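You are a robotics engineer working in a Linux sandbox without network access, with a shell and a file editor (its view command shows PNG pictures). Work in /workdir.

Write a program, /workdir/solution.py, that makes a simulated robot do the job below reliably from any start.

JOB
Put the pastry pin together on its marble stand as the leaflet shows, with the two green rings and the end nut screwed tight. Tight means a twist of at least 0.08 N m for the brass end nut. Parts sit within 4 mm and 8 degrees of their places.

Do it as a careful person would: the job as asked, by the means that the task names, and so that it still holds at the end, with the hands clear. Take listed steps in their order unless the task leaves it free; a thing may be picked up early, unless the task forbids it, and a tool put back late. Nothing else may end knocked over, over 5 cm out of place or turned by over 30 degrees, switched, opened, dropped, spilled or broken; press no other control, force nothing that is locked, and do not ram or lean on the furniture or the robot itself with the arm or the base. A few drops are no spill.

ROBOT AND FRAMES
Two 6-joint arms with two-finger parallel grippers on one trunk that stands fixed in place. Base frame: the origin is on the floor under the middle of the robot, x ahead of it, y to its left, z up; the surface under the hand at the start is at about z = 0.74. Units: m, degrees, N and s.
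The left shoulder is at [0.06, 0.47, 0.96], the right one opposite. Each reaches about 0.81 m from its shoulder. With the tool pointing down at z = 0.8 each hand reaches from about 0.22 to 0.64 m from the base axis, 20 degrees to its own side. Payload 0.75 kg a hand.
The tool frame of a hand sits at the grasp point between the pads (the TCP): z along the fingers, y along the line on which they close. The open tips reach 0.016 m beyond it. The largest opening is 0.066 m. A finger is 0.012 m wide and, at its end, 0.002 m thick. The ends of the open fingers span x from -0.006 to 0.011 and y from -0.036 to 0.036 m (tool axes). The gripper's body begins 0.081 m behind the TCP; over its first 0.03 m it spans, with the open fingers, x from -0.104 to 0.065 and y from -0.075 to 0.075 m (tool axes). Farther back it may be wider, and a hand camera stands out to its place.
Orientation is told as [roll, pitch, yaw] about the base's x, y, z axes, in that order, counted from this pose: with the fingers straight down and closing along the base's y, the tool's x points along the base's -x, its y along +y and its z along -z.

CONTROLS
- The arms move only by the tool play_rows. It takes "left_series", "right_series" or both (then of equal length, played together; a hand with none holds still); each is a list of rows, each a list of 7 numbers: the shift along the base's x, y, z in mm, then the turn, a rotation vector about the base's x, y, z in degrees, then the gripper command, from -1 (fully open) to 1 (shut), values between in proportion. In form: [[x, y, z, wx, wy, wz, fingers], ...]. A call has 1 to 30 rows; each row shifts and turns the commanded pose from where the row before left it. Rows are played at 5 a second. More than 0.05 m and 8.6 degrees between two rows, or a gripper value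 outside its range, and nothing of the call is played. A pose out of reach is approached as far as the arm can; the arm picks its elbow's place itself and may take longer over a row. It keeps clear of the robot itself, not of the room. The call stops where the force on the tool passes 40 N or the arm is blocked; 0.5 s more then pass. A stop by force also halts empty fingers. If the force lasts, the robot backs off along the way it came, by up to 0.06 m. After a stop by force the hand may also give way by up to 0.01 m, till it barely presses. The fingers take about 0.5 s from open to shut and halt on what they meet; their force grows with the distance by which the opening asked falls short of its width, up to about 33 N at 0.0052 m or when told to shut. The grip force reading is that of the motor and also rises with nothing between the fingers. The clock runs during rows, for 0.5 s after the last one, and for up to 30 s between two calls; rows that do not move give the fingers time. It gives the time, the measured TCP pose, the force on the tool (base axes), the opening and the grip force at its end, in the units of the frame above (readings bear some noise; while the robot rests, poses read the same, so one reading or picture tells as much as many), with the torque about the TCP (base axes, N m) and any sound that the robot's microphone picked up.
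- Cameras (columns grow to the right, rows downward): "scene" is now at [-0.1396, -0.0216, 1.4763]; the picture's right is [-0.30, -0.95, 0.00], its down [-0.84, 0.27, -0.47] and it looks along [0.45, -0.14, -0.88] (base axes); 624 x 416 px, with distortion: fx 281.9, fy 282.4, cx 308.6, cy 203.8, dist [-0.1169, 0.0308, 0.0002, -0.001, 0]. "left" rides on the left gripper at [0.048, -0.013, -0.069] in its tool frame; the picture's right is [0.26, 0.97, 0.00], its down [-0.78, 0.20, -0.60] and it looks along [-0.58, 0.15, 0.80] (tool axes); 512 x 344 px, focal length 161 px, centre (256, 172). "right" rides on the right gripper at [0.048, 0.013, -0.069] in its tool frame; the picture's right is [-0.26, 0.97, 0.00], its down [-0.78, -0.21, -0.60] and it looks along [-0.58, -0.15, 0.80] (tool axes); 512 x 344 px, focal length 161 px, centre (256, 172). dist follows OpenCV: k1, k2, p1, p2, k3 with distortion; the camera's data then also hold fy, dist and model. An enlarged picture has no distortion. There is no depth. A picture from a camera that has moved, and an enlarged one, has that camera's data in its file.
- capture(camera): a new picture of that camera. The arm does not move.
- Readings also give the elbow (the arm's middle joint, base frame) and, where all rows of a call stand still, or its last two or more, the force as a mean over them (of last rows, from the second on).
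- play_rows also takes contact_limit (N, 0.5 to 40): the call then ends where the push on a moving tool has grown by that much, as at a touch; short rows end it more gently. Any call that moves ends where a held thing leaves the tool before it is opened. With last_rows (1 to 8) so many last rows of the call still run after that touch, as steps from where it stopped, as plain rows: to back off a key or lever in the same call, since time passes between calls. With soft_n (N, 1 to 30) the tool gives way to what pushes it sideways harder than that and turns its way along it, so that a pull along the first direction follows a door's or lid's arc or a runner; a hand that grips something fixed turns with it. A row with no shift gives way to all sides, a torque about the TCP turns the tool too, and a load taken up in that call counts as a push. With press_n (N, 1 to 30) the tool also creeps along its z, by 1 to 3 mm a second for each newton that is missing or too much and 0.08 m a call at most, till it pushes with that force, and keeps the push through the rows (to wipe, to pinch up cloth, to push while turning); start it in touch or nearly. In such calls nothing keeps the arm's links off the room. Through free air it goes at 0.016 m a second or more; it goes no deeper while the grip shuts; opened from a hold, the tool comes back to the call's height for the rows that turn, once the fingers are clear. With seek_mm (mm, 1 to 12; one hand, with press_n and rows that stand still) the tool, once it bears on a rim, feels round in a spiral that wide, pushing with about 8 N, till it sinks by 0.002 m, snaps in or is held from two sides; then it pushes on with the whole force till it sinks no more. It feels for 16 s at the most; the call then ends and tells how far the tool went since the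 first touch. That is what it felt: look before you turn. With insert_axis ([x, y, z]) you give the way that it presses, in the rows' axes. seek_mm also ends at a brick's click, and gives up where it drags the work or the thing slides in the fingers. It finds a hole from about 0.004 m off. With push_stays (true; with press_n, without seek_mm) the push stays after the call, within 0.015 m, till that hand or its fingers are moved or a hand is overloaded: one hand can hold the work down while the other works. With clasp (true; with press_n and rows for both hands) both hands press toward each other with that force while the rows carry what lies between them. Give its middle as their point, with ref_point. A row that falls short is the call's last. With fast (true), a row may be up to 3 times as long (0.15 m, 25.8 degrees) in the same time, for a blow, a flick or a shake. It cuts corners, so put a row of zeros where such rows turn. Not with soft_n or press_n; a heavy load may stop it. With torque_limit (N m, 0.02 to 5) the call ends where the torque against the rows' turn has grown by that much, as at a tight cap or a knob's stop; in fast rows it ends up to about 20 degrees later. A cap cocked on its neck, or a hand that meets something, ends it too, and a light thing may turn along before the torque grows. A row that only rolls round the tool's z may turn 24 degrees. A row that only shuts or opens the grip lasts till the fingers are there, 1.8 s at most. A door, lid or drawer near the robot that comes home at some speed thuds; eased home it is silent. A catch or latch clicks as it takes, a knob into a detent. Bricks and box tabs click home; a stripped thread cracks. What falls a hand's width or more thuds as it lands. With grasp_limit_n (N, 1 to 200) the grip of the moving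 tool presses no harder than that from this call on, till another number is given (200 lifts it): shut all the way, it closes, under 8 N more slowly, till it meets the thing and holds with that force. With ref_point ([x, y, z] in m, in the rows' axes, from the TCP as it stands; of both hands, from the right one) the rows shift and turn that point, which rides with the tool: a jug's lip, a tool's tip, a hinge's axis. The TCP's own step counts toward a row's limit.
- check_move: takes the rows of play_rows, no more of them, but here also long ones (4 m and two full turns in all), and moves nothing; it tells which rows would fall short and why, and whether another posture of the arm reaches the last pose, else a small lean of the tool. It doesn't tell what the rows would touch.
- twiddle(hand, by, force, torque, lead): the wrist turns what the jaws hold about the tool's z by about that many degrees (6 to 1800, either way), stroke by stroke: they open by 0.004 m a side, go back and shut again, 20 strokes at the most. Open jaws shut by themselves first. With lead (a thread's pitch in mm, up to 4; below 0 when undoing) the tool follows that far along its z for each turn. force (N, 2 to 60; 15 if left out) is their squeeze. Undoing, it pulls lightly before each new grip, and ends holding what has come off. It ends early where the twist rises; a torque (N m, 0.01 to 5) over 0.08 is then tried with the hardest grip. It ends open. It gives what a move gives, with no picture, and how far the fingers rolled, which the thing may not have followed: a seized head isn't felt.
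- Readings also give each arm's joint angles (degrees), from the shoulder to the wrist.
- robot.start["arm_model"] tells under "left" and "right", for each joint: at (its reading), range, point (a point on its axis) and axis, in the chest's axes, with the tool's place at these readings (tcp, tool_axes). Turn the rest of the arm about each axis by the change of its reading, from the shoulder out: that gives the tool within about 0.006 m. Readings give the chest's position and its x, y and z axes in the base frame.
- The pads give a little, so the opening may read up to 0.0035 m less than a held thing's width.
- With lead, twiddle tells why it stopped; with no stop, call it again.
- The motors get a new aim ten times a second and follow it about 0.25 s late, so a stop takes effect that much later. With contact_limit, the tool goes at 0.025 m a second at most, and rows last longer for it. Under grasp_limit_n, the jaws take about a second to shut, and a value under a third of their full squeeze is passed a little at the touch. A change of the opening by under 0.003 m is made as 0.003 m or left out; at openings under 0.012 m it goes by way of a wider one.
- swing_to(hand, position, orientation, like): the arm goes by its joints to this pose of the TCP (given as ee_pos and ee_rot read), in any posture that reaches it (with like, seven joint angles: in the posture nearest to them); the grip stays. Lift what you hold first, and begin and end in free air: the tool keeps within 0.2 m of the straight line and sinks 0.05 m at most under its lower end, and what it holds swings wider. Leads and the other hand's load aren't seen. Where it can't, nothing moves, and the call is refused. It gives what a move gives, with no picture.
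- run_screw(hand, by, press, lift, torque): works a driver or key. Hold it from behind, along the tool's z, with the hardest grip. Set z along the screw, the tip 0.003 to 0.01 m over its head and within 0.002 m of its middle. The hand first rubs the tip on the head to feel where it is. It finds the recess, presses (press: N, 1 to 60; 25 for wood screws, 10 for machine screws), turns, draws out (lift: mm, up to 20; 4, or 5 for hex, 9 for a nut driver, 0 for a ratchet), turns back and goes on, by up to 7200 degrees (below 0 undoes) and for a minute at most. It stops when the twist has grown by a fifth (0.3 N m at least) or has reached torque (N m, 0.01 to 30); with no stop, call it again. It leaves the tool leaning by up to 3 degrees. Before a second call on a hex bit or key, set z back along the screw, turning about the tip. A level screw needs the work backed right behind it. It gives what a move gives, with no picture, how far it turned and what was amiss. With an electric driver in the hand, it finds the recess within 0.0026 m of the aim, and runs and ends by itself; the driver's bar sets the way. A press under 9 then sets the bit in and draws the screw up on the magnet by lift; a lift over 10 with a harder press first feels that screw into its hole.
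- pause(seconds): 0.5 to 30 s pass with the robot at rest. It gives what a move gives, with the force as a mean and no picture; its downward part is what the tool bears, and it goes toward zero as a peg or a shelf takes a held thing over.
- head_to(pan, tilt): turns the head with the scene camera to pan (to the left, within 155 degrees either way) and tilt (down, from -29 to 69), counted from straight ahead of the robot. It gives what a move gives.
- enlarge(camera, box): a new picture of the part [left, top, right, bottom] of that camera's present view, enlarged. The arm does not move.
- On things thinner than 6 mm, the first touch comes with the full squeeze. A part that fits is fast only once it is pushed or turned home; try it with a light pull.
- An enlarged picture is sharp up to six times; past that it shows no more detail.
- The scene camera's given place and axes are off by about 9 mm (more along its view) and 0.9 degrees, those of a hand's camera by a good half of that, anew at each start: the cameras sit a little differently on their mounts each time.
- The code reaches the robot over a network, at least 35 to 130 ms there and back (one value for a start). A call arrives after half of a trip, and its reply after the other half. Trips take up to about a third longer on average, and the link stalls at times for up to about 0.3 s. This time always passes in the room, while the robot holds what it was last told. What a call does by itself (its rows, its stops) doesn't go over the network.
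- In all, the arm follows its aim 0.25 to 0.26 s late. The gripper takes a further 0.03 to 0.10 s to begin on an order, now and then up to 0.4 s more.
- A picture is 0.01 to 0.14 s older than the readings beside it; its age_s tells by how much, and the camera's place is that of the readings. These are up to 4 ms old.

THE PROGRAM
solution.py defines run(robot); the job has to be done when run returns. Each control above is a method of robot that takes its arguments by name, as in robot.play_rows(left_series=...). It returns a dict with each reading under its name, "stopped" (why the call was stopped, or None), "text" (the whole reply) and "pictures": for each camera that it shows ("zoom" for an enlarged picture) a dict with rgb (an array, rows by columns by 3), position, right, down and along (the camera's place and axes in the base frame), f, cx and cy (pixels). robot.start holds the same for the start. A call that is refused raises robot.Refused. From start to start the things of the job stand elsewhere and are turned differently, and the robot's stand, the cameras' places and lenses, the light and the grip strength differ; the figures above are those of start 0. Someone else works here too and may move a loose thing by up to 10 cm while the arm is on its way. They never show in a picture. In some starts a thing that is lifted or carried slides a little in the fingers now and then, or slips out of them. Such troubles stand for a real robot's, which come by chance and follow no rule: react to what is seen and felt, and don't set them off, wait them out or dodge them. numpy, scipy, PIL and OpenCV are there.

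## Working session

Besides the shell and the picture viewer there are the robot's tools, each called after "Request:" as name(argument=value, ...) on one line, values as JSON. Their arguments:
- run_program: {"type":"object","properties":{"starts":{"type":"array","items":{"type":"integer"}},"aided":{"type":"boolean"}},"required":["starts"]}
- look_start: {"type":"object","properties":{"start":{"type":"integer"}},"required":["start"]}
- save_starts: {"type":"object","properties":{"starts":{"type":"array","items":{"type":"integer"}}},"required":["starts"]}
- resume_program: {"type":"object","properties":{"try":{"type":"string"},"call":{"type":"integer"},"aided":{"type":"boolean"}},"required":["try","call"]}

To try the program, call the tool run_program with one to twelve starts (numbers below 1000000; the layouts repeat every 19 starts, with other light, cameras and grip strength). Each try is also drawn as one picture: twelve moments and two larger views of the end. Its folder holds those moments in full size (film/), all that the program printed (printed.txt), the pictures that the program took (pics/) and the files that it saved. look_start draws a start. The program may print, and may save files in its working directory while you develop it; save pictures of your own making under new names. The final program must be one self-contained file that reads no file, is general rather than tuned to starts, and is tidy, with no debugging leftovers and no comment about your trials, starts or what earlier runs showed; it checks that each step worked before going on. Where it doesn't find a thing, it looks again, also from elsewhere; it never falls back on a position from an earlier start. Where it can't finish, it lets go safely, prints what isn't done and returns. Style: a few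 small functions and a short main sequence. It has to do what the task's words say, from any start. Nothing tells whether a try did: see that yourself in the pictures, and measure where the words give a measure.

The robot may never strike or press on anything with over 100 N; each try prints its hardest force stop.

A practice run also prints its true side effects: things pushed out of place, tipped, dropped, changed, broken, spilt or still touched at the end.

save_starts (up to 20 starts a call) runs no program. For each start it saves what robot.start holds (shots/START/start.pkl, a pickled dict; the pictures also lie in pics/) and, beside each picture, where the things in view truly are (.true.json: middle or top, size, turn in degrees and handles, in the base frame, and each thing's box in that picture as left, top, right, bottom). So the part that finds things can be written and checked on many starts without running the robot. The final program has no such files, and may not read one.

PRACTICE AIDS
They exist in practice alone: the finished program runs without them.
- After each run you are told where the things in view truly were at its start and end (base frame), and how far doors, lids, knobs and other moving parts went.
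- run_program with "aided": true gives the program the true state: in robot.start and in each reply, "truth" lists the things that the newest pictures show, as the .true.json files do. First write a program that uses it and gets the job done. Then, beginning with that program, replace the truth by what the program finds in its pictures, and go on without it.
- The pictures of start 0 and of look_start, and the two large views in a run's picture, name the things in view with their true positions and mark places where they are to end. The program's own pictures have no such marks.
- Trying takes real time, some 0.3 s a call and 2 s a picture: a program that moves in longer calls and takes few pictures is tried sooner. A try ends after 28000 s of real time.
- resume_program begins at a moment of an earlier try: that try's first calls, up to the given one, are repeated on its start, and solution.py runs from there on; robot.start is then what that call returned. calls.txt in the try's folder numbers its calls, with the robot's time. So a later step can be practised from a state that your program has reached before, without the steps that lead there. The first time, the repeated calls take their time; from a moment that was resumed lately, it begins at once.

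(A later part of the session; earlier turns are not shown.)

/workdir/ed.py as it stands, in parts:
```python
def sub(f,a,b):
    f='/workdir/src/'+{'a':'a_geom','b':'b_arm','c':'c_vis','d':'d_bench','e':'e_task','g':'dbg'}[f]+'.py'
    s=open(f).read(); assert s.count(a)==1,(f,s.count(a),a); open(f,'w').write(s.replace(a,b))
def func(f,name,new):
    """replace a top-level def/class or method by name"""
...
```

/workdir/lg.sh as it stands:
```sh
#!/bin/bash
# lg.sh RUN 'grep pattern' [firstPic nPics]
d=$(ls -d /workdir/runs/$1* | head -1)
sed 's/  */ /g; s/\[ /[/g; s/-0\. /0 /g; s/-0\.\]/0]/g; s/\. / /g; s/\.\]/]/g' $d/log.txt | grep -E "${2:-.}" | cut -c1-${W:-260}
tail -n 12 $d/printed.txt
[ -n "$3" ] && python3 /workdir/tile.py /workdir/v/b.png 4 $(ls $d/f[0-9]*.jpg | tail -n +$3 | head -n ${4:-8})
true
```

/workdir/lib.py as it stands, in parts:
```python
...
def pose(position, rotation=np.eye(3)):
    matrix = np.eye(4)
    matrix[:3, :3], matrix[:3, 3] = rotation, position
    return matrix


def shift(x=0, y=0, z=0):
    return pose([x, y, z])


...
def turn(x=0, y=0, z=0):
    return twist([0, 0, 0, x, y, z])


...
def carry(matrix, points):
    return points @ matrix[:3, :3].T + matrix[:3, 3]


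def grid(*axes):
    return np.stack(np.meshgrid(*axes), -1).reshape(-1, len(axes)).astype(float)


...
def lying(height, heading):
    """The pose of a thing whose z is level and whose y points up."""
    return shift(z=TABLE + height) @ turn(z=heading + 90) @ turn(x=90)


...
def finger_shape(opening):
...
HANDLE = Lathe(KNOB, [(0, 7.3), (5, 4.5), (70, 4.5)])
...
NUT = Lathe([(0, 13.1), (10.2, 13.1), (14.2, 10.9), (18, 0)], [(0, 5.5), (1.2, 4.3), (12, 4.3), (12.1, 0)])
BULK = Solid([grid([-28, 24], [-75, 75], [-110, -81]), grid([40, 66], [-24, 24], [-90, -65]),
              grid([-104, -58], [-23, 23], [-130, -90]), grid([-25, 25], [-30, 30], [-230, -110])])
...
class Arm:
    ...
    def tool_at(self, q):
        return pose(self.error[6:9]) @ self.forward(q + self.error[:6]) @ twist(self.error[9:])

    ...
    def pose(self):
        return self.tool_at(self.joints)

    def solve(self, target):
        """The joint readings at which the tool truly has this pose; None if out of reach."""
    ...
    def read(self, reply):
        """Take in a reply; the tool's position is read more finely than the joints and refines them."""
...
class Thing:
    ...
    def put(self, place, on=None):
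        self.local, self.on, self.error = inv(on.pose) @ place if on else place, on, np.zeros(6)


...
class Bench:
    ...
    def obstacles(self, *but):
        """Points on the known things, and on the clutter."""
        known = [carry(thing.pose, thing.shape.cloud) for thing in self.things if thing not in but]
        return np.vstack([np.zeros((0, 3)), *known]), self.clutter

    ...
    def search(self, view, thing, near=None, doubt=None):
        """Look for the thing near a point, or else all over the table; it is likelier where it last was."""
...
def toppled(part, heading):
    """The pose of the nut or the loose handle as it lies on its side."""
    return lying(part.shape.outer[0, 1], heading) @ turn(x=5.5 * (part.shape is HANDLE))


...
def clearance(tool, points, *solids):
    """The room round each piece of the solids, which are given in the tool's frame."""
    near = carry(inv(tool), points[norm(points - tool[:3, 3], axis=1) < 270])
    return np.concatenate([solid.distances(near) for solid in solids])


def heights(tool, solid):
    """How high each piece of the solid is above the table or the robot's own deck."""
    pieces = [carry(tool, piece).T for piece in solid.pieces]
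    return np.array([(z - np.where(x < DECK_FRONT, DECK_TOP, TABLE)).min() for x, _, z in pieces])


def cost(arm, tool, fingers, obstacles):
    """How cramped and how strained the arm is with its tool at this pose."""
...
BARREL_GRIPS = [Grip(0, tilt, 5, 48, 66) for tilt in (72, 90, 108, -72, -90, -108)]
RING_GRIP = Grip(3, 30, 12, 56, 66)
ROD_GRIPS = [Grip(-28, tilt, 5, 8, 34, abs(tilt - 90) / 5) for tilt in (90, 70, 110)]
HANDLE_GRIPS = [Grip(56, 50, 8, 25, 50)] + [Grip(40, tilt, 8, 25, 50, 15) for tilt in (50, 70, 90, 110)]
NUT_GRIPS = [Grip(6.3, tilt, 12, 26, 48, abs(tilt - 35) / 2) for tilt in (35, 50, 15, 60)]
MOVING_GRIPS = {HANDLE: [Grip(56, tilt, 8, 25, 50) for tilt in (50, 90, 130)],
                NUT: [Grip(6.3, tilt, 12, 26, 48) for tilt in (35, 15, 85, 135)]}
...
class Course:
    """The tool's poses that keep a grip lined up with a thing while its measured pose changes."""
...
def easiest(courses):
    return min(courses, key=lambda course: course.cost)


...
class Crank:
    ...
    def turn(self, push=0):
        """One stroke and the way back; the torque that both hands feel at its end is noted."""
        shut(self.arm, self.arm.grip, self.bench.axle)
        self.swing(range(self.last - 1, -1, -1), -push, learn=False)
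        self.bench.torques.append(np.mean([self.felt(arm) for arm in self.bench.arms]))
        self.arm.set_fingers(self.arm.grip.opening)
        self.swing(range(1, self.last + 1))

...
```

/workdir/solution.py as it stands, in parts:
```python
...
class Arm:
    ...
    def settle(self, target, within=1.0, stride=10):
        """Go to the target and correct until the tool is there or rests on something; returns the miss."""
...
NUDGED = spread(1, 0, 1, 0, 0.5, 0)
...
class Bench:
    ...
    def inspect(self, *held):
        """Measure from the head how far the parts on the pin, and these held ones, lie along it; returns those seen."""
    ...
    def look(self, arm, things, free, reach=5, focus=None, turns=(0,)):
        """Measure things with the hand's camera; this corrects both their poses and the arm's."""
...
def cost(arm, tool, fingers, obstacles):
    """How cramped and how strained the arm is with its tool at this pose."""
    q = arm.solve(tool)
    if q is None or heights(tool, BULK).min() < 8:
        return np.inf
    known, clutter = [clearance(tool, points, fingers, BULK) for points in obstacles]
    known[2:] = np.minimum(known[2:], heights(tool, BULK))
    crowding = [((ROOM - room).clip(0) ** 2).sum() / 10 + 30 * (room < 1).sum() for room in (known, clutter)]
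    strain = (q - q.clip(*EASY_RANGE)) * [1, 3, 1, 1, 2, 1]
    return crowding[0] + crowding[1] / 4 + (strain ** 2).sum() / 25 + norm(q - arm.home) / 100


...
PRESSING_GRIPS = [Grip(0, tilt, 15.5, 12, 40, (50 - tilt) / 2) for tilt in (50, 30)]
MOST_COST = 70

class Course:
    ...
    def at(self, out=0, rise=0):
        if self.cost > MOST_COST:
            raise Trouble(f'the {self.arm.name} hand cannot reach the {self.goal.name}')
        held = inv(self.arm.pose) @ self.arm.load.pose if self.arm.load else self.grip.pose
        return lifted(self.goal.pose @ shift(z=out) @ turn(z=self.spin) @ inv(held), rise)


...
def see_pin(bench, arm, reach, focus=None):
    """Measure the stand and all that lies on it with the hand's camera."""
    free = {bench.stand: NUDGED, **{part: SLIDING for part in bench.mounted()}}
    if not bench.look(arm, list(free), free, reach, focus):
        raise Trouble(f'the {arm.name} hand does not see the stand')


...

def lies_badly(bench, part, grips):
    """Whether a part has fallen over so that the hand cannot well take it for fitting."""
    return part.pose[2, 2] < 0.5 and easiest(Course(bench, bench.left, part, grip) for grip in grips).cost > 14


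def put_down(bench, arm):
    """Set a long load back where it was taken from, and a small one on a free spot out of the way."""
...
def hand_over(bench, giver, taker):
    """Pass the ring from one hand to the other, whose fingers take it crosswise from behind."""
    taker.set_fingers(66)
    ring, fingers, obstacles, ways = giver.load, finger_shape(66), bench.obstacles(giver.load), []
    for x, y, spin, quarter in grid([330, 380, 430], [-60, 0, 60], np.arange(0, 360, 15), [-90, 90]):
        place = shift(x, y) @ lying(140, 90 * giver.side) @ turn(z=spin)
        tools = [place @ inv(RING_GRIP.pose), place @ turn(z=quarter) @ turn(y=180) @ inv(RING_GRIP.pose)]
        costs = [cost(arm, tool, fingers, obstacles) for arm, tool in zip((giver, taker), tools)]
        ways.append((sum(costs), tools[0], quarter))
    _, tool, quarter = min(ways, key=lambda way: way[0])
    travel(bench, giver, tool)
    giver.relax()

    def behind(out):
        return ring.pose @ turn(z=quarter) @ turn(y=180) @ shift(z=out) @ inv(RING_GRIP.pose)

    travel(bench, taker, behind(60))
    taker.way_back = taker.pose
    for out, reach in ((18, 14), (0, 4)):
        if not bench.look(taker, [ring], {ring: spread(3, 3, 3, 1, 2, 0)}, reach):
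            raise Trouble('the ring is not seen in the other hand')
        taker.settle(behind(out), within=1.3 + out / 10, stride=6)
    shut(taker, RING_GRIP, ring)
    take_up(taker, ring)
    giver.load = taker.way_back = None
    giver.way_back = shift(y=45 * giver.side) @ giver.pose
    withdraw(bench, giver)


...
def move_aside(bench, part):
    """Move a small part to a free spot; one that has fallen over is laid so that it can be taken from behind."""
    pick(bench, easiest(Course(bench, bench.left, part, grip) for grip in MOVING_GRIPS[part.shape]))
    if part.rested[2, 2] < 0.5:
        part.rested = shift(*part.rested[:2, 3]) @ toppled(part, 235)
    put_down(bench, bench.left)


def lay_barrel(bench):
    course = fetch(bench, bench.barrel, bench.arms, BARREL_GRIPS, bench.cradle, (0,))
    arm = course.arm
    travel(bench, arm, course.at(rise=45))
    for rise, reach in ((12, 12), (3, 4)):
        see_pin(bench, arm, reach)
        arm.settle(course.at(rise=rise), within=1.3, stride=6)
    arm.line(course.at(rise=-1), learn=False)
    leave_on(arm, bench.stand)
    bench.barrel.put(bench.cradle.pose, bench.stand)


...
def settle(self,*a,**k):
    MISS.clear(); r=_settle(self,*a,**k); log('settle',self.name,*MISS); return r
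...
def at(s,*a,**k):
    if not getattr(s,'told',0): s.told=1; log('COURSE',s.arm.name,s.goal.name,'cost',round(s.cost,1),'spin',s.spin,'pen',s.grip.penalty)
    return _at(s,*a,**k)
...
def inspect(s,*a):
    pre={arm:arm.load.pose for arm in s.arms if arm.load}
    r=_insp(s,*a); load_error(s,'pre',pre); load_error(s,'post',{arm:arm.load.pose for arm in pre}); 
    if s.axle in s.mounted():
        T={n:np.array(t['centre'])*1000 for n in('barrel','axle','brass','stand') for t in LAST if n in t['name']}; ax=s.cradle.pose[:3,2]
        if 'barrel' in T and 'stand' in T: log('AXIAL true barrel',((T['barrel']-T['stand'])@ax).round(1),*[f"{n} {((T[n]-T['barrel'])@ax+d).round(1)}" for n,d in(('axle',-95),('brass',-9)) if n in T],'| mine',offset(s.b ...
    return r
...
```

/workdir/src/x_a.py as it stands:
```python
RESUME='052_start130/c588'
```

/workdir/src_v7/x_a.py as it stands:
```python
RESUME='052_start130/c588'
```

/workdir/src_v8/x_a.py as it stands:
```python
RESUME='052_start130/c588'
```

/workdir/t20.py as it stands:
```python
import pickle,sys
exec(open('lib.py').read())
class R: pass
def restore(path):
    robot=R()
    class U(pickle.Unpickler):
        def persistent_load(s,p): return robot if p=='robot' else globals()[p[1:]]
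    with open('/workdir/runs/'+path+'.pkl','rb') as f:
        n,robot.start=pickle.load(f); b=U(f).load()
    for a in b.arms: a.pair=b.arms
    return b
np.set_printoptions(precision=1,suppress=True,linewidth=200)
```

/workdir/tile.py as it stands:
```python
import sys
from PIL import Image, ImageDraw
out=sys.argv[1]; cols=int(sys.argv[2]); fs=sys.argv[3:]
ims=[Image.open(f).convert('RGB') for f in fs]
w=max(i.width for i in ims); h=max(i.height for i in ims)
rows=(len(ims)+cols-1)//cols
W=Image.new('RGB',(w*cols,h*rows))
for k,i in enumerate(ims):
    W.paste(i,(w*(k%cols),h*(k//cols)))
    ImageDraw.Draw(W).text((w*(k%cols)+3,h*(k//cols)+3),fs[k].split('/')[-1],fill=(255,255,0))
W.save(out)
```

```bash
cd /workdir && W=220 ./lg.sh 058_start215 | awk -F'[][]' '$2>=103 && $2<=165' | grep -v 'scene 0'; W=220 ./lg.sh 058_start215 | awk -F'[][]' '$2>=362 && $2<=372'; grep -E '^(36[3-9]|37[01]) ' -A1 runs/058_start215/raw.txt | cut -c1-700
```

```text
[103] TRUE [0.525, -0.062, 0.762] 92.0 | barrel [0 0 3] t90 | green [-1 -46 -132] t0 | green [143 -46 -235] t0 | axle [171 -24 -3] t90 | loose [143 -15 276] t0 | brass [72 -41 202] t0
[103] STEP fit the left ring real 263s
[104] COURSE right green ring cost 1.9 spin 250 pen 0
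[106] f026 right 0.84 right[0 0 0.2 0 0 0 ] n ring[0.8 -0.9 0 0 0 0 ]
[107] settle right [0.7 -0.1 2.5]0.1
[108] f027 right 0.89 right[0 0 -0.1 0 0 0 ] n ring[-0.2 0.2 0 0 0 0 ]
[109] settle right [-0.1 0.4 0.6]0.1
[110] fingers right 0 -> 54.6 32.4
[116] f028 left 0.89 left[-0.2 0.2 -0.2 0 0 0 ] n ring[-0.4 -1 -1.3 0 0 0 ]
[119] settle left [8.1 5.9 7.9]1.1 [2.6 2.7 4.4]0.6 [0.6 0.8 2.1]0.2
[120] f029 left 0.93 left[0 -0.1 0 0 0 0 ] n ring[-0.6 0.3 0.1 0.1 0.7 0.1]
[123] settle left [3.2 0.4 1.2]0.8 [-0.1 -0.9 2.8]0.3 [-0.7 0.5 -0.5]0.3
[124] fingers left 0 -> 54.6 32.9
[130] COURSE left pin cost 8.0 spin 270 pen 0
[132] COURSE right barrel cost 1.3 spin 260 pen 0.0
[134] f030 right 0.92 right[0.1 0.2 0.2 0.2 -0.2 0 ] stand[-0.2 -0.3 0 0 0 0 ] barrel[-0.1 0.3 0 0.1 -0.1 0 ]
[138] settle right [-2 -0.7 2.8]0.3 [0.3 0.3 5 ]0.6 [-0.4 0.8 0.4]0.4
[139] PRESS right [-1.8 0 -5.9]0.5 [-2.3, -1.1, 7.2]
[141] f031 left 0.83 n ring[0.7 0.2 0 0 0.4 0 ]
[141] f031 left 0.8 left[-0.1 -0.3 0.5 0 0 0 ] stand[0.1 0.3 0 0 0 -0.2] barrel[-0.1 0 0.4 0 0 0 ]
[145] settle left [1.8 -0.1 0.3]0.4 [0.8 0.1 1.3]0.2 [0.2 -0.5 1.6]0.2 [0.1 -0.1 -0.6]0.2
[146] f032 left 0.88 n ring[0.1 0 -0.1 0 -0.5 0 ]
[146] f032 left 0.84 left[0 0 0 0 0 0] stand[0.1 0 0 0 0 0 ] barrel[0 0 -0.1 0 0 0 ]
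[147] settle left [0.2 0.8 -0.5]0.4
[148] ERR pre green ring [-0.7 -0.2 0.1] tilt 90 90.1 yaw 92.0 90.6 at [-0.5 0.1 101 ]
[148] ERR post green ring [-0.7 0.1 -0.1] tilt 90 89.6 yaw 92.0 91.4 at [-0.5 0.1 101 ]
[148] SEATED green ring [0 0.3 13.7]
[149] settle left [-0.2 -0.1 -0.7]0.4
[151] ERR pre green ring [-0.3 0.7 0.6] tilt 90 89.7 yaw 91.0 91.0 at [-0.1 0.1 88.1]
[151] ERR post green ring [-0.1 0.8 0.4] tilt 90 89.7 yaw 91.0 90.8 at [-0.1 0.1 88.1]
[151] SEATED green ring [-0.6 -1 0 ]
[163] search scene loose handle True [375.04 178.46 758.99] [-0.11 -0.99 -0.1 ]
[164] share 0.85
[164] HEAD | barrel [0.4 0.1 3.2] | green ring [0.1 -0.4 87.5]
[165] TRUE [0.525, -0.062, 0.762] 92.0 | barrel [0 0 3] t90 | green [-1 -46 -132] t0 | green [-1 -1 88] t90 | axle [171 -24 -3] t90 | loose [144 -34 225] t96 | brass [72 -41 202] t0
[165] STEP move the loose handle aside real 387s
[362] TRUE [0.525, -0.062, 0.762] 92.0 | barrel [0 0 3] t90 | green [-1 -46 -132] t0 | green [-1 -1 88] t90 | axle [171 -24 -3] t90 | loose [151 -34 276] t96 | brass [72 -41 202] t0
[362] STEP move the loose handle aside real 736s
[363] COURSE left loose handle cost 1.4 spin 240 pen 0
[365] f069 left 0.86 left[0 0 0 0 0 0] handle[-0.3 1.2 0.1 -0.6 -0.1 3.5]
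[367] settle left [2.4 -1.9 1.5]0.6 [1.1 -0.4 0.7]0.2
[368] f070 left 0.81 left[0 0 0 0 0 0] handle[0 -0.2 0.2 -0.2 0.1 0.3]
[371] settle left [-3.5 2.8 -6 ]0.6 [-3.4 2.6 -5.8]0.9 [-3.5 2.7 -5.7]1.0
[371] TROUBLE the way to the loose handle is blocked @ grasp < pick < move_aside < run < run < <module>
363 play_rows {'left_series': (3, [[0, 0, 0, 0, 0, 0, -0.5151515151515151], [0, 0, 0, 0, 0, 0, -0.5151515151515151]])} 
    time_s: 697.7 | left_ee_pos: [0.3152, 0.4715, 1.0181] | left_ee_rot: [0.1, -1.4, 0.2] | left_ft_force: [-0.8, 0.2, 1.0] | left_mean force: [-1.27, 0.46, 1.15] | left_torque: [-0.02, 0.06, 0.05] | left_gripper_width: 0.0498 | left_grasp_force: 0.1 | left_joint angles: [-0.2, -20.0, 0.0, 118.5, -0.1, 80.0, -0.1] | left_elbow: [0.014, 0.4699, 1.262] | right_ee_pos: [0.316, -0.4702, 1.0167] | right_ee_rot: [0.2, -1.2, 0.1] | right_ft_force: [0.1, 0.8, -0.2] | right_mean force: [-0.07, 0.04, 0.07] | right_torque: [-0.02, -0.02, -0.02] | right_gripper_width: 0.0116 | right_grasp_force: 0.1 | right_joint angles: [-0.2, -19.6, 0.0, 118.5, 0.2, 80.0, -0.4] | right_elbow: [0.015, -0.47, 1.263] | l
364 play_rows {'left_series': (24, [[0.2, -0.6, -3.6, 0.31, 0.56, -0.14, -0.5151515151515151], [2.8, -14.4, -10.4, 0.12, 1.38, 2.39, -0.5151515151515151]])} 
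    time_s: 703.2 | left_ee_pos: [0.3714, 0.1727, 0.7934] | left_ee_rot: [28.9, -7.0, 48.7] | left_ft_force: [-9.7, 8.2, 2.3] | left_mean force: [-7.88, 8.09, 1.84] | left_torque: [-0.15, -0.04, -0.05] | left_gripper_width: 0.0498 | left_grasp_force: 0.1 | left_joint angles: [45.5, 49.0, 0.0, 69.9, -4.0, 90.5, 97.0] | left_elbow: [0.2458, 0.281, 1.1118] | right_ee_pos: [0.316, -0.4702, 1.0167] | right_ee_rot: [0.2, -1.2, 0.1] | right_ft_force: [0.9, 0.4, 0.5] | right_mean force: [0.07, -0.12, 0.09] | right_torque: [0.02, -0.04, 0.01] | right_gripper_width: 0.0116 | right_grasp_force: 0.1 | right_joint angles: [-0.2, -19.6, 0.0, 118.5, 0.2, 80.0, -0.4] | right_elbow: [0.015, -0.47, 1.263] | l
365 enlarge {'camera': 'left', 'box': [104, 29, 397, 226]} 
    1.75 times; it has an f, cx and cy of its own
366 play_rows {'left_series': (5, [[1.1, 2.9, 4.5, -0.52, -0.16, 0.65, -0.5151515151515151], [-3.1, 4.4, -8.1, -0.55, -0.11, 1.86, -0.5151515151515151]])} 
    time_s: 705.1 | left_ee_pos: [0.3623, 0.1838, 0.776] | left_ee_rot: [28.6, -6.2, 52.6] | left_ft_force: [8.5, -8.9, -4.0] | left_mean force: [8.49, -8.78, -5.4] | left_torque: [0.12, 0.07, -0.12] | left_gripper_width: 0.0498 | left_grasp_force: 0.0 | left_joint angles: [44.4, 48.1, 0.0, 75.4, -2.0, 85.6, 99.2] | left_elbow: [0.2482, 0.286, 1.116] | right_ee_pos: [0.316, -0.4702, 1.0167] | right_ee_rot: [0.2, -1.2, 0.1] | right_ft_force: [-0.8, 0.6, 0.0] | right_mean force: [0.03, 0.27, 0.16] | right_torque: [0.02, -0.01, 0.01] | right_gripper_width: 0.0116 | right_grasp_force: 0.1 | right_joint angles: [-0.2, -19.6, 0.0, 118.5, 0.2, 80.0, -0.4] | right_elbow: [0.015, -0.47, 1.263] | left
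367 play_rows {'left_series': (3, [[1.3, -5.3, -0.6, -0.05, -0.55, -0.72, -0.5151515151515151], [0.0, 0.0, 0.0, -0.0, 0.0, 0.0, -0.5151515151515151]])} 
    time_s: 706.4 | left_ee_pos: [0.3636, 0.1823, 0.7769] | left_ee_rot: [28.2, -6.2, 52.6] | left_ft_force: [-3.9, 3.9, -0.6] | left_mean force: [-1.42, 2.3, -2.35] | left_torque: [-0.16, -0.01, -0.08] | left_gripper_width: 0.0498 | left_grasp_force: 0.1 | left_joint angles: [44.4, 48.1, 0.0, 75.1, -2.1, 85.5, 99.3] | left_elbow: [0.2482, 0.286, 1.116] | right_ee_pos: [0.316, -0.4702, 1.0167] | right_ee_rot: [0.2, -1.2, 0.1] | right_ft_force: [0.1, 0.6, 0.3] | right_mean force: [-0.04, -0.04, 0.42] | right_torque: [0.02, 0.02, -0.01] | right_gripper_width: 0.0116 | right_grasp_force: 0.0 | right_joint angles: [-0.2, -19.6, 0.0, 118.5, 0.2, 80.0, -0.4] | right_elbow: [0.015, -0.47, 1.263] | 
368 enlarge {'camera': 'left', 'box': [131, 81, 365, 238]} 
    2.19 times; it has an f, cx and cy of its own
369 play_rows {'left_series': (5, [[-5.9, 4.0, -7.6, 0.73, 1.21, 0.22, -0.5151515151515151], [-3.8, 2.4, -9.1, -0.14, -0.01, 0.04, -0.5151515151515151]])} 
    time_s: 708.3 | left_ee_pos: [0.3594, 0.1845, 0.7648] | left_ee_rot: [27.4, -6.1, 52.8] | left_ft_force: [7.7, -5.1, 9.7] | left_mean force: [5.79, -4.5, 9.28] | left_torque: [-0.08, 0.0, -0.08] | left_gripper_width: 0.049 | left_grasp_force: 0.1 | left_joint angles: [44.6, 48.1, 0.0, 77.4, -2.0, 82.4, 99.6] | left_elbow: [0.2469, 0.285, 1.116] | right_ee_pos: [0.316, -0.4702, 1.0167] | right_ee_rot: [0.2, -1.2, 0.1] | right_ft_force: [0.2, 0.4, 0.4] | right_mean force: [-0.28, 0.23, 0.33] | right_torque: [0.01, 0.02, -0.01] | right_gripper_width: 0.0116 | right_grasp_force: 0.1 | right_joint angles: [-0.2, -19.6, 0.0, 118.5, 0.2, 80.0, -0.4] | right_elbow: [0.015, -0.47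, 1.263] | left j
370 play_rows {'left_series': (3, [[1.2, 3.8, -2.7, -0.01, 0.35, 0.15, -0.5151515151515151], [0.0, 0.0, 0.0, -0.0, -0.0, 0.0, -0.5151515151515151]])} 
    time_s: 709.5 | left_ee_pos: [0.3593, 0.1847, 0.7647] | left_ee_rot: [27.1, -6.0, 52.8] | left_ft_force: [1.1, -2.0, 11.0] | left_mean force: [4.05, -3.96, 11.86] | left_torque: [-0.21, -0.24, 0.06] | left_gripper_width: 0.0492 | left_grasp_force: 0.0 | left_joint angles: [44.6, 47.9, 0.0, 77.9, -1.9, 81.9, 99.5] | left_elbow: [0.247, 0.286, 1.117] | right_ee_pos: [0.316, -0.4702, 1.0167] | right_ee_rot: [0.2, -1.2, 0.1] | right_ft_force: [-0.9, -0.3, 0.9] | right_mean force: [-0.11, -0.17, -0.07] | right_torque: [-0.03, 0.02, -0.02] | right_gripper_width: 0.0116 | right_grasp_force: 0.0 | right_joint angles: [-0.2, -19.6, 0.0, 118.5, 0.2, 80.0, -0.4] | right_elbow: [0.015, -0.47, 1.263]
371 play_rows {'left_series': (3, [[-3.6, -1.7, -2.0, 0.26, 0.15, -0.32, -0.5151515151515151], [-0.0, -0.0, -0.0, -0.0, 0.0, 0.0, -0.5151515151515151]])} 
    time_s: 710.8 | left_ee_pos: [0.3594, 0.1846, 0.7646] | left_ee_rot: [27.0, -6.0, 52.8] | left_ft_force: [8.4, -5.4, 13.5] | left_mean force: [7.06, -4.54, 13.7] | left_torque: [-0.1, -0.1, -0.08] | left_gripper_width: 0.049 | left_grasp_force: 0.0 | left_joint angles: [44.6, 47.8, 0.0, 77.9, -1.9, 81.8, 99.5] | left_elbow: [0.247, 0.286, 1.117] | right_ee_pos: [0.316, -0.4702, 1.0167] | right_ee_rot: [0.2, -1.2, 0.1] | right_ft_force: [0.4, 0.3, -0.5] | right_mean force: [0.34, 0.34, -0.15] | right_torque: [-0.03, 0.01, 0.0] | right_gripper_width: 0.0116 | right_grasp_force: 0.0 | right_joint angles: [-0.2, -19.6, 0.0, 118.5, 0.2, 80.0, -0.4] | right_elbow: [0.015, -0.47, 1.263] | left 
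```

```bash
cd /workdir && cat > t22.py <<'EOF'
import re,sys,ast
exec(open('t20.py').read())
b=restore('058_start215/c103')
txt=open('runs/058_start215/raw.txt').read().split('\n')
H=carry(b.handle.pose,HANDLE.cloud)
for i in range(0,len(txt)-1,2):
    n=int(txt[i].split()[0])
    if 103<n<164 and 'left_joint' in txt[i+1] and 'left' in txt[i]:
        q=np.delete(ast.literal_eval(re.search(r'left_joint angles: (\[.*?\])',txt[i+1]).group(1)),2)*b.left.signs
        T=b.left.tool_at(q); f=re.search(r'left_ft_force: (\[.*?\])',txt[i+1]).group(1)
        print(n,txt[i][:50],q.round(),T[:3,3],T[:3,2],clearance(T,H,finger_shape(66),BULK),f)
EOF
python3 t22.py; ls runs/058_start215/*.png runs/058_start215/*.jpg | grep -v '/f[0-9]'
```

```text
112 112 play_rows {'left_series': (3, [[0, 0, 0, 0, 0, [  0. -20. 118.  -0.  80.   0.] [ 317.2  455.9 1016.5] [-0. -0. -1.] [99. 99. 99. 99. 99. 99.] [1.3, -0.6, 1.5]
115 115 play_rows {'left_series': (29, [[2.3, -1.0, -1 [-20.  54.  93. -86. 101.  44.] [390.1 136.8 872. ] [-0.5 -0.9  0.2] [ 3.5 98.8 14.4 36.8 69.  45.3] [-4.6, 5.2, 13.4]
117 117 play_rows {'left_series': (11, [[0.9, 0.7, -0. [-27.  56.  88. -91.  96.  41.] [378.6  80.8 864.6] [-0.5 -0.9  0.1] [13.9 94.1  8.  28.2 84.5 22.2] [-8.2, 4.0, 4.5]
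118 118 play_rows {'left_series': (5, [[1.2, -1.0, 7.2 [-26.  56.  87. -91.  97.  41.] [383.7  83.7 867.8] [-0.5 -0.9  0.1] [12.4 97.5 10.1 31.7 86.7 25.7] [-1.6, 0.1, -3.9]
119 119 play_rows {'left_series': (3, [[-0.4, 2.8, 0.5 [-26.  55.  88. -91.  97.  41.] [385.3  85.6 869.8] [-0.5 -0.9  0.1] [13.  99.  11.6 33.6 87.  27.6] [7.7, -3.7, -7.0]
121 121 play_rows {'left_series': (5, [[-4.1, -4.5, -1 [-28.  56.  85. -93.  96.  40.] [383.6  68.6 871.4] [-0.5 -0.9  0.1] [24.4 99.  18.1 33.8 94.7 27.8] [-7.9, 4.9, 5.7]
122 122 play_rows {'left_series': (3, [[4.9, 3.9, 0.5, [-27.  57.  85. -93.  96.  40.] [386.3  70.1 869.6] [-0.5 -0.9  0.2] [24.5 98.8 17.6 31.8 93.3 26.3] [-7.4, 4.6, 5.0]
123 123 play_rows {'left_series': (3, [[-2.2, -4.6, 13 [-28.  56.  85. -93.  96.  40.] [387.4  68.6 873.1] [-0.5 -0.9  0.1] [25.7 99.  20.7 35.2 96.3 29.2] [2.4, 0.0, -6.8]
124 124 play_rows {'left_series': (3, [[0, 0, 0, 0, 0, [-28.  56.  85. -93.  96.  40.] [387.3  68.5 872.8] [-0.5 -0.9  0.1] [25.4 99.  20.9 35.3 96.4 29.3] [2.8, -0.7, -0.8]
131 131 play_rows {'left_series': (23, [[4.1, 1.9, 1.8 [-28.  49.  76. -76.  49. 114.] [515.9  43.2 839.8] [ 0.  -0.9 -0.5] [99.  76.3 74.3 99.  99.  99. ] [6.0, -3.1, -5.0]
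140 140 play_rows {'left_series': (3, [[1.4, 6.9, -14. [-28.  49.  76. -76.  49. 114.] [517.9  44.2 843.4] [ 0.  -0.9 -0.5] [99.  77.4 75.3 99.  99.  99. ] [-2.0, 0.5, 3.7]
142 142 play_rows {'left_series': (8, [[-1.8, -4.7, 2. [-29.  55.  74. -80.  48. 118.] [516.1  36.3 798.2] [ 0.  -0.9 -0.5] [99.  71.1 55.4 99.  99.  96.5] [-8.8, 5.4, 4.3]
143 143 play_rows {'left_series': (3, [[4.4, 4.1, 0.2, [-29.  55.  73. -80.  49. 119.] [517.5  35.8 797.9] [ 0.  -0.9 -0.5] [99.  72.9 57.3 99.  99.  98.5] [-10.1, 4.4, 4.6]
144 144 play_rows {'left_series': (3, [[-1.5, -1.8, 11 [-29.  55.  74. -80.  48. 119.] [517.8  36.4 797.4] [ 0.  -0.9 -0.5] [99.  72.4 56.8 99.  99.  98. ] [11.7, -6.9, -6.5]
145 145 play_rows {'left_series': (3, [[3.1, -1.9, 5.1 [-29.  55.  74. -80.  48. 118.] [517.4  36.4 798.8] [ 0.  -0.9 -0.5] [99.  72.1 56.4 99.  99.  97.4] [0.7, 0.0, -3.5]
147 147 play_rows {'left_series': (3, [[-5.1, -0.6, -1 [-29.  55.  73. -79.  48. 118.] [517.6  35.  799. ] [ 0.  -0.9 -0.5] [99.  73.1 57.4 99.  99.  99. ] [-3.9, 2.7, 2.0]
149 149 play_rows {'left_series': (3, [[3.7, 4.0, 0.1, [-29.  55.  73. -79.  49. 118.] [518.6  36.1 799.6] [ 0.  -0.9 -0.5] [99.  74.6 58.9 99.  99.  99. ] [-11.5, 5.5, 4.6]
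150 150 play_rows {'left_series': (9, [[-3.3, -3.9, 0. [-30.  56.  70. -78.  48. 116.] [518.7  22.  798.2] [ 0.  -0.9 -0.5] [99.  74.7 59.3 99.  99.  99. ] [-12.3, 8.5, 6.0]
152 152 play_rows {'left_series': (1, [[2.0, 2.7, 6.5, [-30.  56.  70. -78.  48. 116.] [518.8  21.9 798.4] [ 0.  -0.9 -0.5] [99.  74.7 59.4 99.  99.  99. ] [-1.9, 1.3, 0.5]
154 154 play_rows {'left_series': (1, [[0.4, 0.3, 0.4, [-30.  56.  70. -78.  48. 116.] [518.5  21.8 798.5] [ 0.  -0.9 -0.5] [99.  74.7 59.3 99.  99.  99. ] [1.5, -0.5, -1.7]
155 155 play_rows {'left_series': (3, [[0, 0, 0, 0, 0, [-30.  56.  70. -79.  48. 116.] [518.   21.4 799.2] [ 0.  -0.9 -0.5] [99.  74.7 59.3 99.  99.  99. ] [1.0, 0.1, -0.7]
156 156 play_rows {'left_series': (8, [[-0.5, -0.2, 7. [-30.  50.  71. -75.  50. 110.] [518.   21.1 849.3] [-0.  -0.9 -0.5] [99.  91.1 90.1 99.  99.  99. ] [11.0, -6.8, -6.8]
157 157 play_rows {'left_series': (30, [[1.6, 1.9, -0. [ -3. -17. 118.  -7.  76.  10.] [ 336.1  414.5 1010.8] [ 0.  -0.1 -1. ] [99. 99. 99. 99. 99. 99.] [7.3, -1.5, 0.8]
158 158 play_rows {'left_series': (5, [[-6.7, 13.6, 5. [ -0. -22. 118.  -0.  80.   0.] [ 316.   454.5 1027.5] [ 0. -0. -1.] [99. 99. 99. 99. 99. 99.] [6.4, 0.2, 2.0]
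159 159 swing_to {'hand': 'left', 'position': [0.31721 [ -0. -20. 118.  -0.  80.   0.] [ 317.6  454.2 1018.9] [ 0. -0. -1.] [99. 99. 99. 99. 99. 99.] [0.0, -0.9, 2.8]
runs/058_start215/film.png
```

```bash
cd /workdir && cat > t23.py <<'EOF'
exec(open('t20.py').read())
for c in (165,191,214,236,362):
    b=restore(f'058_start215/c{c}')
    cs=[Course(b,b.left,b.handle,g) for g in HANDLE_GRIPS]
    print(c,b.handle.pose[:3,3],b.handle.pose[:3,2],[(round(k.cost,1),k.spin) for k in cs])
    k=cs[0]
    for spin in range(0,360,10):
        T=b.handle.pose@turn(z=spin)@inv(k.grip.pose); q=b.left.solve(T)
        if q is not None and heights(T,BULK).min()>0:
            ob=b.obstacles(b.handle)
            print('   ',spin,q.round(),heights(T,BULK).round(),heights(T,finger_shape(50)).round(),[clearance(T,p,finger_shape(50),BULK).round() for p in ob],round(cost(b.left,T,finger_shape(50),ob),1))
b=restore('058_start215/c165')
print('headings')
for x,y in ((370,200),(390,280),(380,370),(450,300),(320,300)):
    row=[]
    for h in range(0,360,15):
        b.handle.put(shift(x,y)@toppled(b.handle,h))
        row.append(Course(b,b.left,b.handle,HANDLE_GRIPS[0]).cost)
    print(x,y,np.array(row).clip(0,999).round().astype(int))
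print(list(range(0,360,15)))
EOF
python3 t23.py
```

```text
165 [375.  178.5 759. ] [-0.1 -1.  -0.1] [(np.float64(175.0), 270), (np.float64(121.8), 270), (np.float64(16.8), 270), (np.float64(16.5), 260), (np.float64(16.3), 260)]
    270 [ -59.   64.   53.   27.   99. -146.] [ 61.  20. 126.  80.] [4. 4.] [array([-3., 32., 23., -5., 83., 38.]), array([ 2., -4., 23., -2., 70., 37.])] 175.0
    280 [ -61.   60.   61.   32.   93. -155.] [ 47.  15. 120.  74.] [-0.  9.] [array([-2., 33., 20., -8., 80., 36.]), array([-3.,  1., 16., -3., 59., 30.])] 186.3
    290 [ -64.   58.   67.   38.   88. -165.] [ 32.  11. 111.  66.] [-5. 13.] [array([  2.,  33.,  18., -10.,  77.,  35.]), array([ 2.,  5.,  6., -7., 51., 24.])] 175.3
191 [391.1 372.6 758.6] [-0.6 -0.8 -0.1] [(np.float64(37.7), 250), (np.float64(41.0), 260), (np.float64(16.4), 250), (np.float64(16.1), 260), (np.float64(15.8), 270)]
    240 [ -48.   43.  106.   41.   74. -117.] [16.  5. 99. 55.] [17. -9.] [array([99., 98., 75., 99., 99., 78.]), array([ 6., 19., 13., -6., 46., 39.])] inf
    250 [ -48.   39.  113.   46.   66. -127.] [ 32.  10. 111.  65.] [12. -5.] [array([99., 99., 90., 93., 99., 89.]), array([ 5., 22., 25., -7., 55., 38.])] 37.7
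    260 [ -49.   36.  119.   52.   59. -139.] [ 47.  14. 120.  73.] [ 8. -1.] [array([99., 99., 99., 94., 99., 99.]), array([ 0., 22., 24., -7., 62., 37.])] 39.7
    270 [ -51.   33.  126.   61.   53. -154.] [ 59.  18. 125.  79.] [3. 4.] [array([99., 99., 99., 99., 99., 99.]), array([-5., 21., 21., -7., 68., 36.])] 42.8
    290 [-53.  32. 136.  85.  49. 169.] [ 30.   9. 110.  44.] [-5. 13.] [array([99., 99., 98., 99., 99., 99.]), array([ -9.,  16.,   3., -10.,  51.,  23.])] 89.0
    300 [-55.  34. 141.  98.  52. 149.] [14.  4. 98. 27.] [-9. 17.] [array([99., 99., 99., 99., 99., 99.]), array([ -9.,  14.,  -7., -11.,  44.,  14.])] inf
214 [354.7 281.2 758.2] [-0.5 -0.9 -0.1] [(np.float64(40.4), 270), (np.float64(54.2), 270), (np.float64(16.5), 240), (np.float64(16.2), 250), (np.float64(16.0), 260)]
    240 [ -56.   52.   86.   28.   89. -119.] [15.  4. 98. 53.] [17. -9.] [array([87., 40., 35., 31., 98., 34.]), array([-3., 27., 20., -9., 75., 32.])] inf
    250 [ -58.   47.   93.   31.   81. -128.] [ 30.   9. 110.  64.] [12. -6.] [array([97., 43., 42., 37., 99., 41.]), array([-3., 26., 23., -9., 73., 32.])] 53.1
    260 [ -60.   44.  100.   36.   74. -138.] [ 45.  13. 119.  72.] [ 7. -2.] [array([99., 49., 50., 45., 99., 49.]), array([-4., 23., 23., -8., 71., 34.])] 43.8
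    270 [ -62.   41.  106.   42.   67. -149.] [ 59.  18. 124.  78.] [3. 3.] [array([99., 55., 59., 51., 99., 58.]), array([-6., 21., 21., -6., 68., 35.])] 40.4
236 [397.8 289.7 758.2] [-0.6 -0.8 -0.1] [(np.float64(30.2), 260), (np.float64(38.3), 260), (np.float64(16.3), 240), (np.float64(16.2), 260), (np.float64(15.9), 280)]
    240 [ -55.   50.   90.   37.   83. -113.] [15.  4. 98. 54.] [17. -9.] [array([95., 53., 36., 44., 88., 43.]), array([10., 29., 25., -2., 75., 39.])] inf
    250 [ -56.   45.   97.   41.   74. -122.] [ 31.   9. 110.  64.] [12. -6.] [array([99., 55., 46., 44., 98., 51.]), array([11., 26., 28., -4., 74., 38.])] 35.6
    260 [ -57.   41.  105.   46.   66. -133.] [ 46.  14. 119.  73.] [ 7. -2.] [array([99., 61., 52., 52., 99., 59.]), array([ 4., 27., 25., -6., 72., 37.])] 30.2
    270 [ -58.   38.  111.   53.   59. -146.] [ 59.  18. 124.  79.] [3. 3.] [array([99., 68., 56., 59., 99., 69.]), array([-3., 27., 21., -7., 67., 35.])] 38.3
    280 [ -60.   36.  118.   62.   54. -161.] [ 45.  14. 119.  56.] [-2.  8.] [array([99., 75., 68., 62., 99., 79.]), array([-8., 27., 12., -8., 58., 30.])] 58.8
    300 [-62.  37. 128.  85.  52. 162.] [14.  4. 97. 26.] [-9. 17.] [array([99., 90., 99., 61., 99., 99.]), array([ -8.,  22.,  -7., -10.,  41.,  16.])] inf
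362 [382.9 221.5 759.3] [-0.6 -0.8 -0.1] [(np.float64(42.1), 270), (np.float64(45.4), 260), (np.float64(16.6), 260), (np.float64(16.3), 260), (np.float64(16.0), 280)]
    240 [ -61.   57.   74.   33.   93. -111.] [15.  4. 98. 54.] [17. -9.] [array([64.,  5., 11.,  8., 66., 15.]), array([ 9.,  7., -6., -9., 56., 16.])] inf
    250 [ -62.   52.   82.   36.   84. -120.] [ 31.   9. 110.  64.] [13. -5.] [array([72.,  8., 16., 15., 77., 21.]), array([ 3.,  5.,  2., -9., 67., 22.])] 53.5
    260 [ -63.   48.   90.   40.   76. -131.] [ 46.  13. 119.  72.] [ 8. -1.] [array([78., 12., 21., 22., 88., 28.]), array([-3.,  4., 13., -8., 72., 29.])] 45.7
    270 [ -65.   44.   97.   46.   68. -142.] [ 59.  18. 125.  63.] [3. 4.] [array([83., 16., 27., 26., 99., 36.]), array([-6.,  4., 22., -8., 68., 36.])] 42.1
    280 [ -66.   42.  104.   53.   62. -156.] [ 45.  13. 119.  55.] [-1.  8.] [array([86., 21., 33., 29., 99., 44.]), array([-7.,  2., 21., -8., 60., 37.])] 52.4
headings
370 200 [ 58  40  36  39  38  34   6  10  45  50  98 999 999 999  69  38  59 117  51  69 999 999 999 999]
390 280 [ 68  55  51  37  39  39  37  32  29  47  62  62  58  55  37  37  17  25   9  35  56  70 999 999]
380 370 [70 59 57 55 37 28 29 16 27 57 72 71 65 63 54 40 31  4 15 41 45 41 68 74]
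450 300 [999 999  59  50  48  50  39  39  42  33  24  40  30  28  18  29  29  15  15  54 999 999 999 999]
320 300 [ 55  39  42  38  30  32  53  45 999 999 999 999 999 999 999 999 999  40  28  11  12  41  46  55]
[0, 15, 30, 45, 60, 75, 90, 105, 120, 135, 150, 165, 180, 195, 210, 225, 240, 255, 270, 285, 300, 315, 330, 345]
```

View /workdir/runs/058_start215/f070.jpg

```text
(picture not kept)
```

```bash
cd /workdir && cat > t24.py <<'EOF'
exec(open('t20.py').read())
for run in ('058_start215/c103','058_start216/c89'):
  b=restore(run)
  for giver,taker in (b.arms,b.arms[::-1]):
    for h in (140,160,180,200):
        fingers, obstacles, ways = finger_shape(66), b.obstacles(), []
        for x, y, spin, quarter in grid([330, 380, 430], [-60, 0, 60], np.arange(0, 360, 15), [-90, 90]):
            place = shift(x, y) @ lying(h, 90 * giver.side) @ turn(z=spin)
            tools = [place @ inv(RING_GRIP.pose), place @ turn(z=quarter) @ turn(y=180) @ inv(RING_GRIP.pose)]
            costs = [cost(arm, tool, fingers, obstacles) for arm, tool in zip((giver, taker), tools)]
            ways.append((sum(costs), x,y,spin,quarter,tools,place))
        w=min(ways,key=lambda w:w[0]); far=w[6]@turn(z=w[4])@turn(y=180)@shift(z=60)@inv(RING_GRIP.pose)
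        print(run,giver.name,h,np.round(w[:5],1),round(cost(taker,far,fingers,obstacles),1),[min(heights(t,fingers).min(),heights(t,BULK).min()).round() for t in w[5]], giver.solve(w[5][0]).round(),taker.solve(w[5][1]).round())
b=restore('058_start215/c48')
for part,grips in ((b.rings[0],[RING_GRIP]),(b.nut,NUT_GRIPS+MOVING_GRIPS[NUT]),(b.handle,HANDLE_GRIPS),(b.barrel,BARREL_GRIPS[:3]),(b.axle,ROD_GRIPS)):
    for g in grips:
        c=easiest(Course(b,a,part,g) for a in b.arms); T=part.pose@turn(z=c.spin)@inv(g.pose)
        print(part.name,round(c.cost,1),c.spin,heights(T,finger_shape(g.opening)))
b.nut.put(shift(400,250)@toppled(b.nut,235))
for g in NUT_GRIPS+MOVING_GRIPS[NUT]:
    c=Course(b,b.left,b.nut,g); T=b.nut.pose@turn(z=c.spin)@inv(g.pose)
    print('lying nut',round(c.cost,1),c.spin,heights(T,finger_shape(g.opening)))
EOF
python3 t24.py
```

```text
058_start215/c103 left 140 [  2.9 380.   60.   15.   90. ] 1.5 [np.float64(45.0), np.float64(118.0)] [-27.  55.  85. -92.  96.  38.] [ 46.  42.  80.  80.  43. -92.]
058_start215/c103 left 160 [  2.8 330.   60.   30.   90. ] 1.4 [np.float64(51.0), np.float64(134.0)] [ -31.   50.  100. -100.   99.   35.] [ 48.  38.  85.  83.  49. -81.]
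058_start215/c103 left 180 [  2.7 380.   60.   30.   90. ] 1.4 [np.float64(71.0), np.float64(154.0)] [-28.  52.  89. -99.  99.  25.] [ 44.  42.  73.  75.  54. -72.]
058_start215/c103 left 200 [  2.7 380.   60.   30.   90. ] 1.3 [np.float64(91.0), np.float64(174.0)] [-28.  49.  90. -99.  99.  23.] [ 44.  41.  72.  73.  55. -69.]
058_start215/c103 right 140 [  2.9 380.   60.  255.   90. ] 8.1 [np.float64(118.0), np.float64(45.0)] [ 46.  42.  80.  80.  43. -92.] [-27.  55.  85. -92.  96.  38.]
058_start215/c103 right 160 [  2.8 330.   60.  240.   90. ] 107.2 [np.float64(134.0), np.float64(51.0)] [ 48.  38.  85.  83.  49. -81.] [ -31.   50.  100. -100.   99.   35.]
058_start215/c103 right 180 [  2.7 380.   60.  240.   90. ] 1.3 [np.float64(154.0), np.float64(71.0)] [ 44.  42.  73.  75.  54. -72.] [-28.  52.  89. -99.  99.  25.]
058_start215/c103 right 200 [  2.7 380.   60.  240.   90. ] 1.2 [np.float64(174.0), np.float64(91.0)] [ 44.  41.  72.  73.  55. -69.] [-28.  49.  90. -99.  99.  23.]
058_start216/c89 left 140 [  2.9 330.   60.   30.   90. ] 1.5 [np.float64(31.0), np.float64(114.0)] [ -29.   54.   97. -104.  101.   34.] [ 48.  40.  86.  83.  49. -86.]
058_start216/c89 left 160 [  2.8 380.  -60.  300.  -90. ] 1.5 [np.float64(134.0), np.float64(51.0)] [-40.  41.  79. -81.  57.  77.] [ 30.  57.  83. 100.  97. -26.]
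058_start216/c89 left 180 [  2.7 380.  -60.  300.  -90. ] 1.3 [np.float64(154.0), np.float64(71.0)] [-40.  39.  78. -80.  57.  74.] [ 30.  54.  85. 101.  97. -24.]
058_start216/c89 left 200 [  2.7 380.  -60.  300.  -90. ] 1.3 [np.float64(174.0), np.float64(91.0)] [-40.  38.  77. -78.  58.  71.] [ 30.  51.  86. 101.  96. -22.]
058_start216/c89 right 140 [  2.9 330.   60.  240.   90. ] 32.9 [np.float64(114.0), np.float64(31.0)] [ 48.  40.  86.  83.  49. -86.] [ -29.   54.   97. -104.  101.   34.]
058_start216/c89 right 160 [  2.8 380.  -60.  150.  -90. ] 1.4 [np.float64(51.0), np.float64(134.0)] [ 30.  57.  83. 100.  97. -26.] [-40.  41.  79. -81.  57.  77.]
058_start216/c89 right 180 [  2.7 380.  -60.  150.  -90. ] 1.4 [np.float64(71.0), np.float64(154.0)] [ 30.  54.  85. 101.  97. -24.] [-40.  39.  78. -80.  57.  74.]
058_start216/c89 right 200 [  2.7 380.  -60.  150.  -90. ] 1.3 [np.float64(91.0), np.float64(174.0)] [ 30.  51.  86. 101.  96. -22.] [-40.  38.  77. -78.  58.  71.]
green ring 11.8 70 [2.4 2.7]
end nut 4.6 210 [1.3 1.2]
end nut inf 0 [1.1 1.2]
end nut 11.2 100 [1.9 1.9]
end nut inf 0 [1.3 1.3]
end nut 4.6 210 [1.3 1.2]
end nut 1.2 100 [1.9 1.9]
end nut inf 0 [-12.4 -12.3]
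end nut inf 0 [-75.7 -75.7]
loose handle 1.4 270 [48.2 48.2]
loose handle 17.5 290 [32.2 32.2]
loose handle inf 0 [33.8 33.8]
loose handle inf 0 [15.9 16. ]
loose handle inf 0 [-12.2 -12.1]
barrel 1.1 250 [41.1 17.8]
barrel 1.2 240 [48.4 14.3]
barrel 1.6 270 [29.7 29.7]
axle 2.2 290 [ 9.6 22. ]
axle 8.6 230 [27.9  4.6]
axle 13.7 290 [ 8.9 21.4]
lying nut inf 0 [-35.9  37.4]
lying nut 9.4 250 [15.3 -1.9]
lying nut inf 0 [-35.9  37.4]
lying nut 14.5 240 [20.  -5.1]
lying nut inf 0 [-35.9  37.4]
lying nut inf 0 [-35.9  37.4]
lying nut 10.7 260 [13.4  4.6]
lying nut 42.7 270 [7.9 7.9]
```

```bash
cd /workdir && cp -r src src_v9 && cat > e_tmp.py <<'EOF'
from ed import *
sub('d',"""    return crowding[0] + crowding[1] / 4 + (strain ** 2).sum() / 25 + norm(q - arm.home) / 100""",
"""    scraping = (1 - heights(tool, fingers)).clip(0).sum()
    return crowding[0] + crowding[1] / 4 + 4 * scraping + (strain ** 2).sum() / 25 + norm(q - arm.home) / 100""")
sub('e',"lying(140, 90 * giver.side)","lying(190, 90 * giver.side)")
func('e','lies_badly','''def lies_badly(bench, part, grips):
    """Whether a part has fallen over so that the hand cannot well take it for fitting."""
    if part.pose[2, 2] > 0.5 or part.pose[:3, 2] @ toppled(part, HANDY_HEADING)[:3, 2] > 0.9:
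        return False
    return easiest(Course(bench, bench.left, part, grip) for grip in grips).cost > 14
''')
sub('e',"MOST_COST = 70","MOST_COST, HANDY_HEADING = 70, 235")
sub('e',"toppled(part, 235)","toppled(part, HANDY_HEADING)")
sub('e','''def lay_barrel(bench):
''','''def lay_barrel(bench):
    """Where the barrel hides the stand from the hand's camera, the head sees that the stand is still there."""
''')
sub('e','''        see_pin(bench, arm, reach)
        arm.settle(course.at(rise=rise), within=1.3, stride=6)''','''        if not bench.look(arm, [bench.stand], {bench.stand: NUDGED}, reach):
            bench.inspect()
        arm.settle(course.at(rise=rise), within=1.3, stride=6)''')
EOF
python3 e_tmp.py && echo "RESUME='058_start215/c191'" > src/x_a.py && ./mk.sh x_a.py && grep -n "def lies_badly" -A8 solution.py && ls runs | tail -12
```

```text
1167:def lies_badly(bench, part, grips):
1168-    """Whether a part has fallen over so that the hand cannot well take it for fitting."""
1169-    if part.pose[2, 2] > 0.5 or part.pose[:3, 2] @ toppled(part, HANDY_HEADING)[:3, 2] > 0.9:
1170-        return False
1171-    return easiest(Course(bench, bench.left, part, grip) for grip in grips).cost > 14
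1172-
1173-
1174-def put_down(bench, arm):
1175-    """Set a long load back where it was taken from, and a small one on a free spot out of the way."""
057_start1010
057_start1011
058_start1002
058_start1004
058_start1009
058_start1010
058_start1011
058_start215
058_start216
058_start217
058_start218
058_start219
```

Request:
resume_program(try="058_start215", call=191, aided=true)

```text
start 215: the program ran to its end; ended at 1499 s after 587 calls; force stops 0; side effects: none; picture: runs/059_start215/film.png
truly, at the start (base frame, m): marble pin stand middle [0.525, -0.062, 0.762], turned -88.0 degrees; pin barrel middle [0.418, -0.014, 0.781], turned -174.0 degrees; green gauge ring middle [0.531, -0.194, 0.744], turned 112.0 degrees; green gauge ring middle [0.39, -0.302, 0.744], turned 111.0 degrees; handled axle middle [0.355, -0.071, 0.766], turned 92.0 degrees; loose pin handle middle [0.529, 0.069, 0.775], turned -8.0 degrees; brass end nut middle [0.446, 0.137, 0.749], turned -76.0 degrees; notched rest middle [0.393, -0.067, 0.754], turned -84.0 degrees; orange gauge ring middle [0.525, 0.165, 0.744], turned -90.0 degrees; tamarind ball middle [0.44, 0.267, 0.755], turned -97.0 degrees; orange gauge ring middle [0.525, -0.295, 0.744], turned -90.0 degrees; coconut tart middle [0.525, 0.267, 0.751], turned -90.0 degrees; coconut tart middle [0.44, 0.343, 0.751], turned -97.0 degrees; coconut drop middle [0.525, 0.343, 0.754], turned -90.0 degrees; pink coconut square middle [0.61, 0.267, 0.754], turned -83.0 degrees; pastry pin leaflet middle [0.71, -0.07, 0.873], turned -96.0 degrees
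truly, at the end (base frame, m): marble pin stand middle [0.525, -0.062, 0.762], turned -88.0 degrees; pin barrel middle [0.525, -0.058, 0.79], turned 2.0 degrees; green gauge ring middle [0.528, -0.143, 0.789], turned 2.0 degrees; green gauge ring middle [0.522, 0.027, 0.789], turned -178.0 degrees; handled axle middle [0.525, -0.053, 0.789], turned 2.0 degrees; loose pin handle middle [0.388, 0.381, 0.756], turned 133.0 degrees; brass end nut middle [0.446, 0.137, 0.749], turned -76.0 degrees; short divider middle [0.352, 0.525, 0.759], turned -90.0 degrees; short divider middle [0.381, 0.525, 0.759], turned -90.0 degrees; short divider middle [0.41, 0.525, 0.759], turned -90.0 degrees; long divider middle [0.439, 0.525, 0.759], turned -90.0 degrees; divider rack middle [0.41, 0.525, 0.747], turned -90.0 degrees; long divider middle [0.468, 0.525, 0.759], turned -90.0 degrees; coconut tart middle [0.44, 0.343, 0.751], turned -97.0 degrees; tamarind ball middle [0.44, 0.267, 0.755], turned -97.0 degrees; coconut drop middle [0.525, 0.343, 0.754], turned -90.0 degrees
While trying to fit the loose handle: the left hand does not see the stand.
While trying to fit the loose handle: the loose handle is not found.
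While trying to fit the loose handle: the left hand does not see the stand.
While trying to fit the loose handle: the left hand does not see the stand.
While trying to fit the loose handle: the left hand does not see the stand.
While trying to fit the loose handle: the left hand does not see the stand.
While trying to fit the loose handle: the left hand does not see the stand.
While trying to fit the loose handle: the left hand does not see the stand.
While trying to fit the loose handle: the left hand does not see the stand.
While trying to fit the loose handle: the left hand does not see the stand.
While trying to fit the loose handle: the left hand does not see the stand.
While trying to fit the loose handle: the left hand does not see the stand.
Not done: fit the loose handle, and the steps after it.
```

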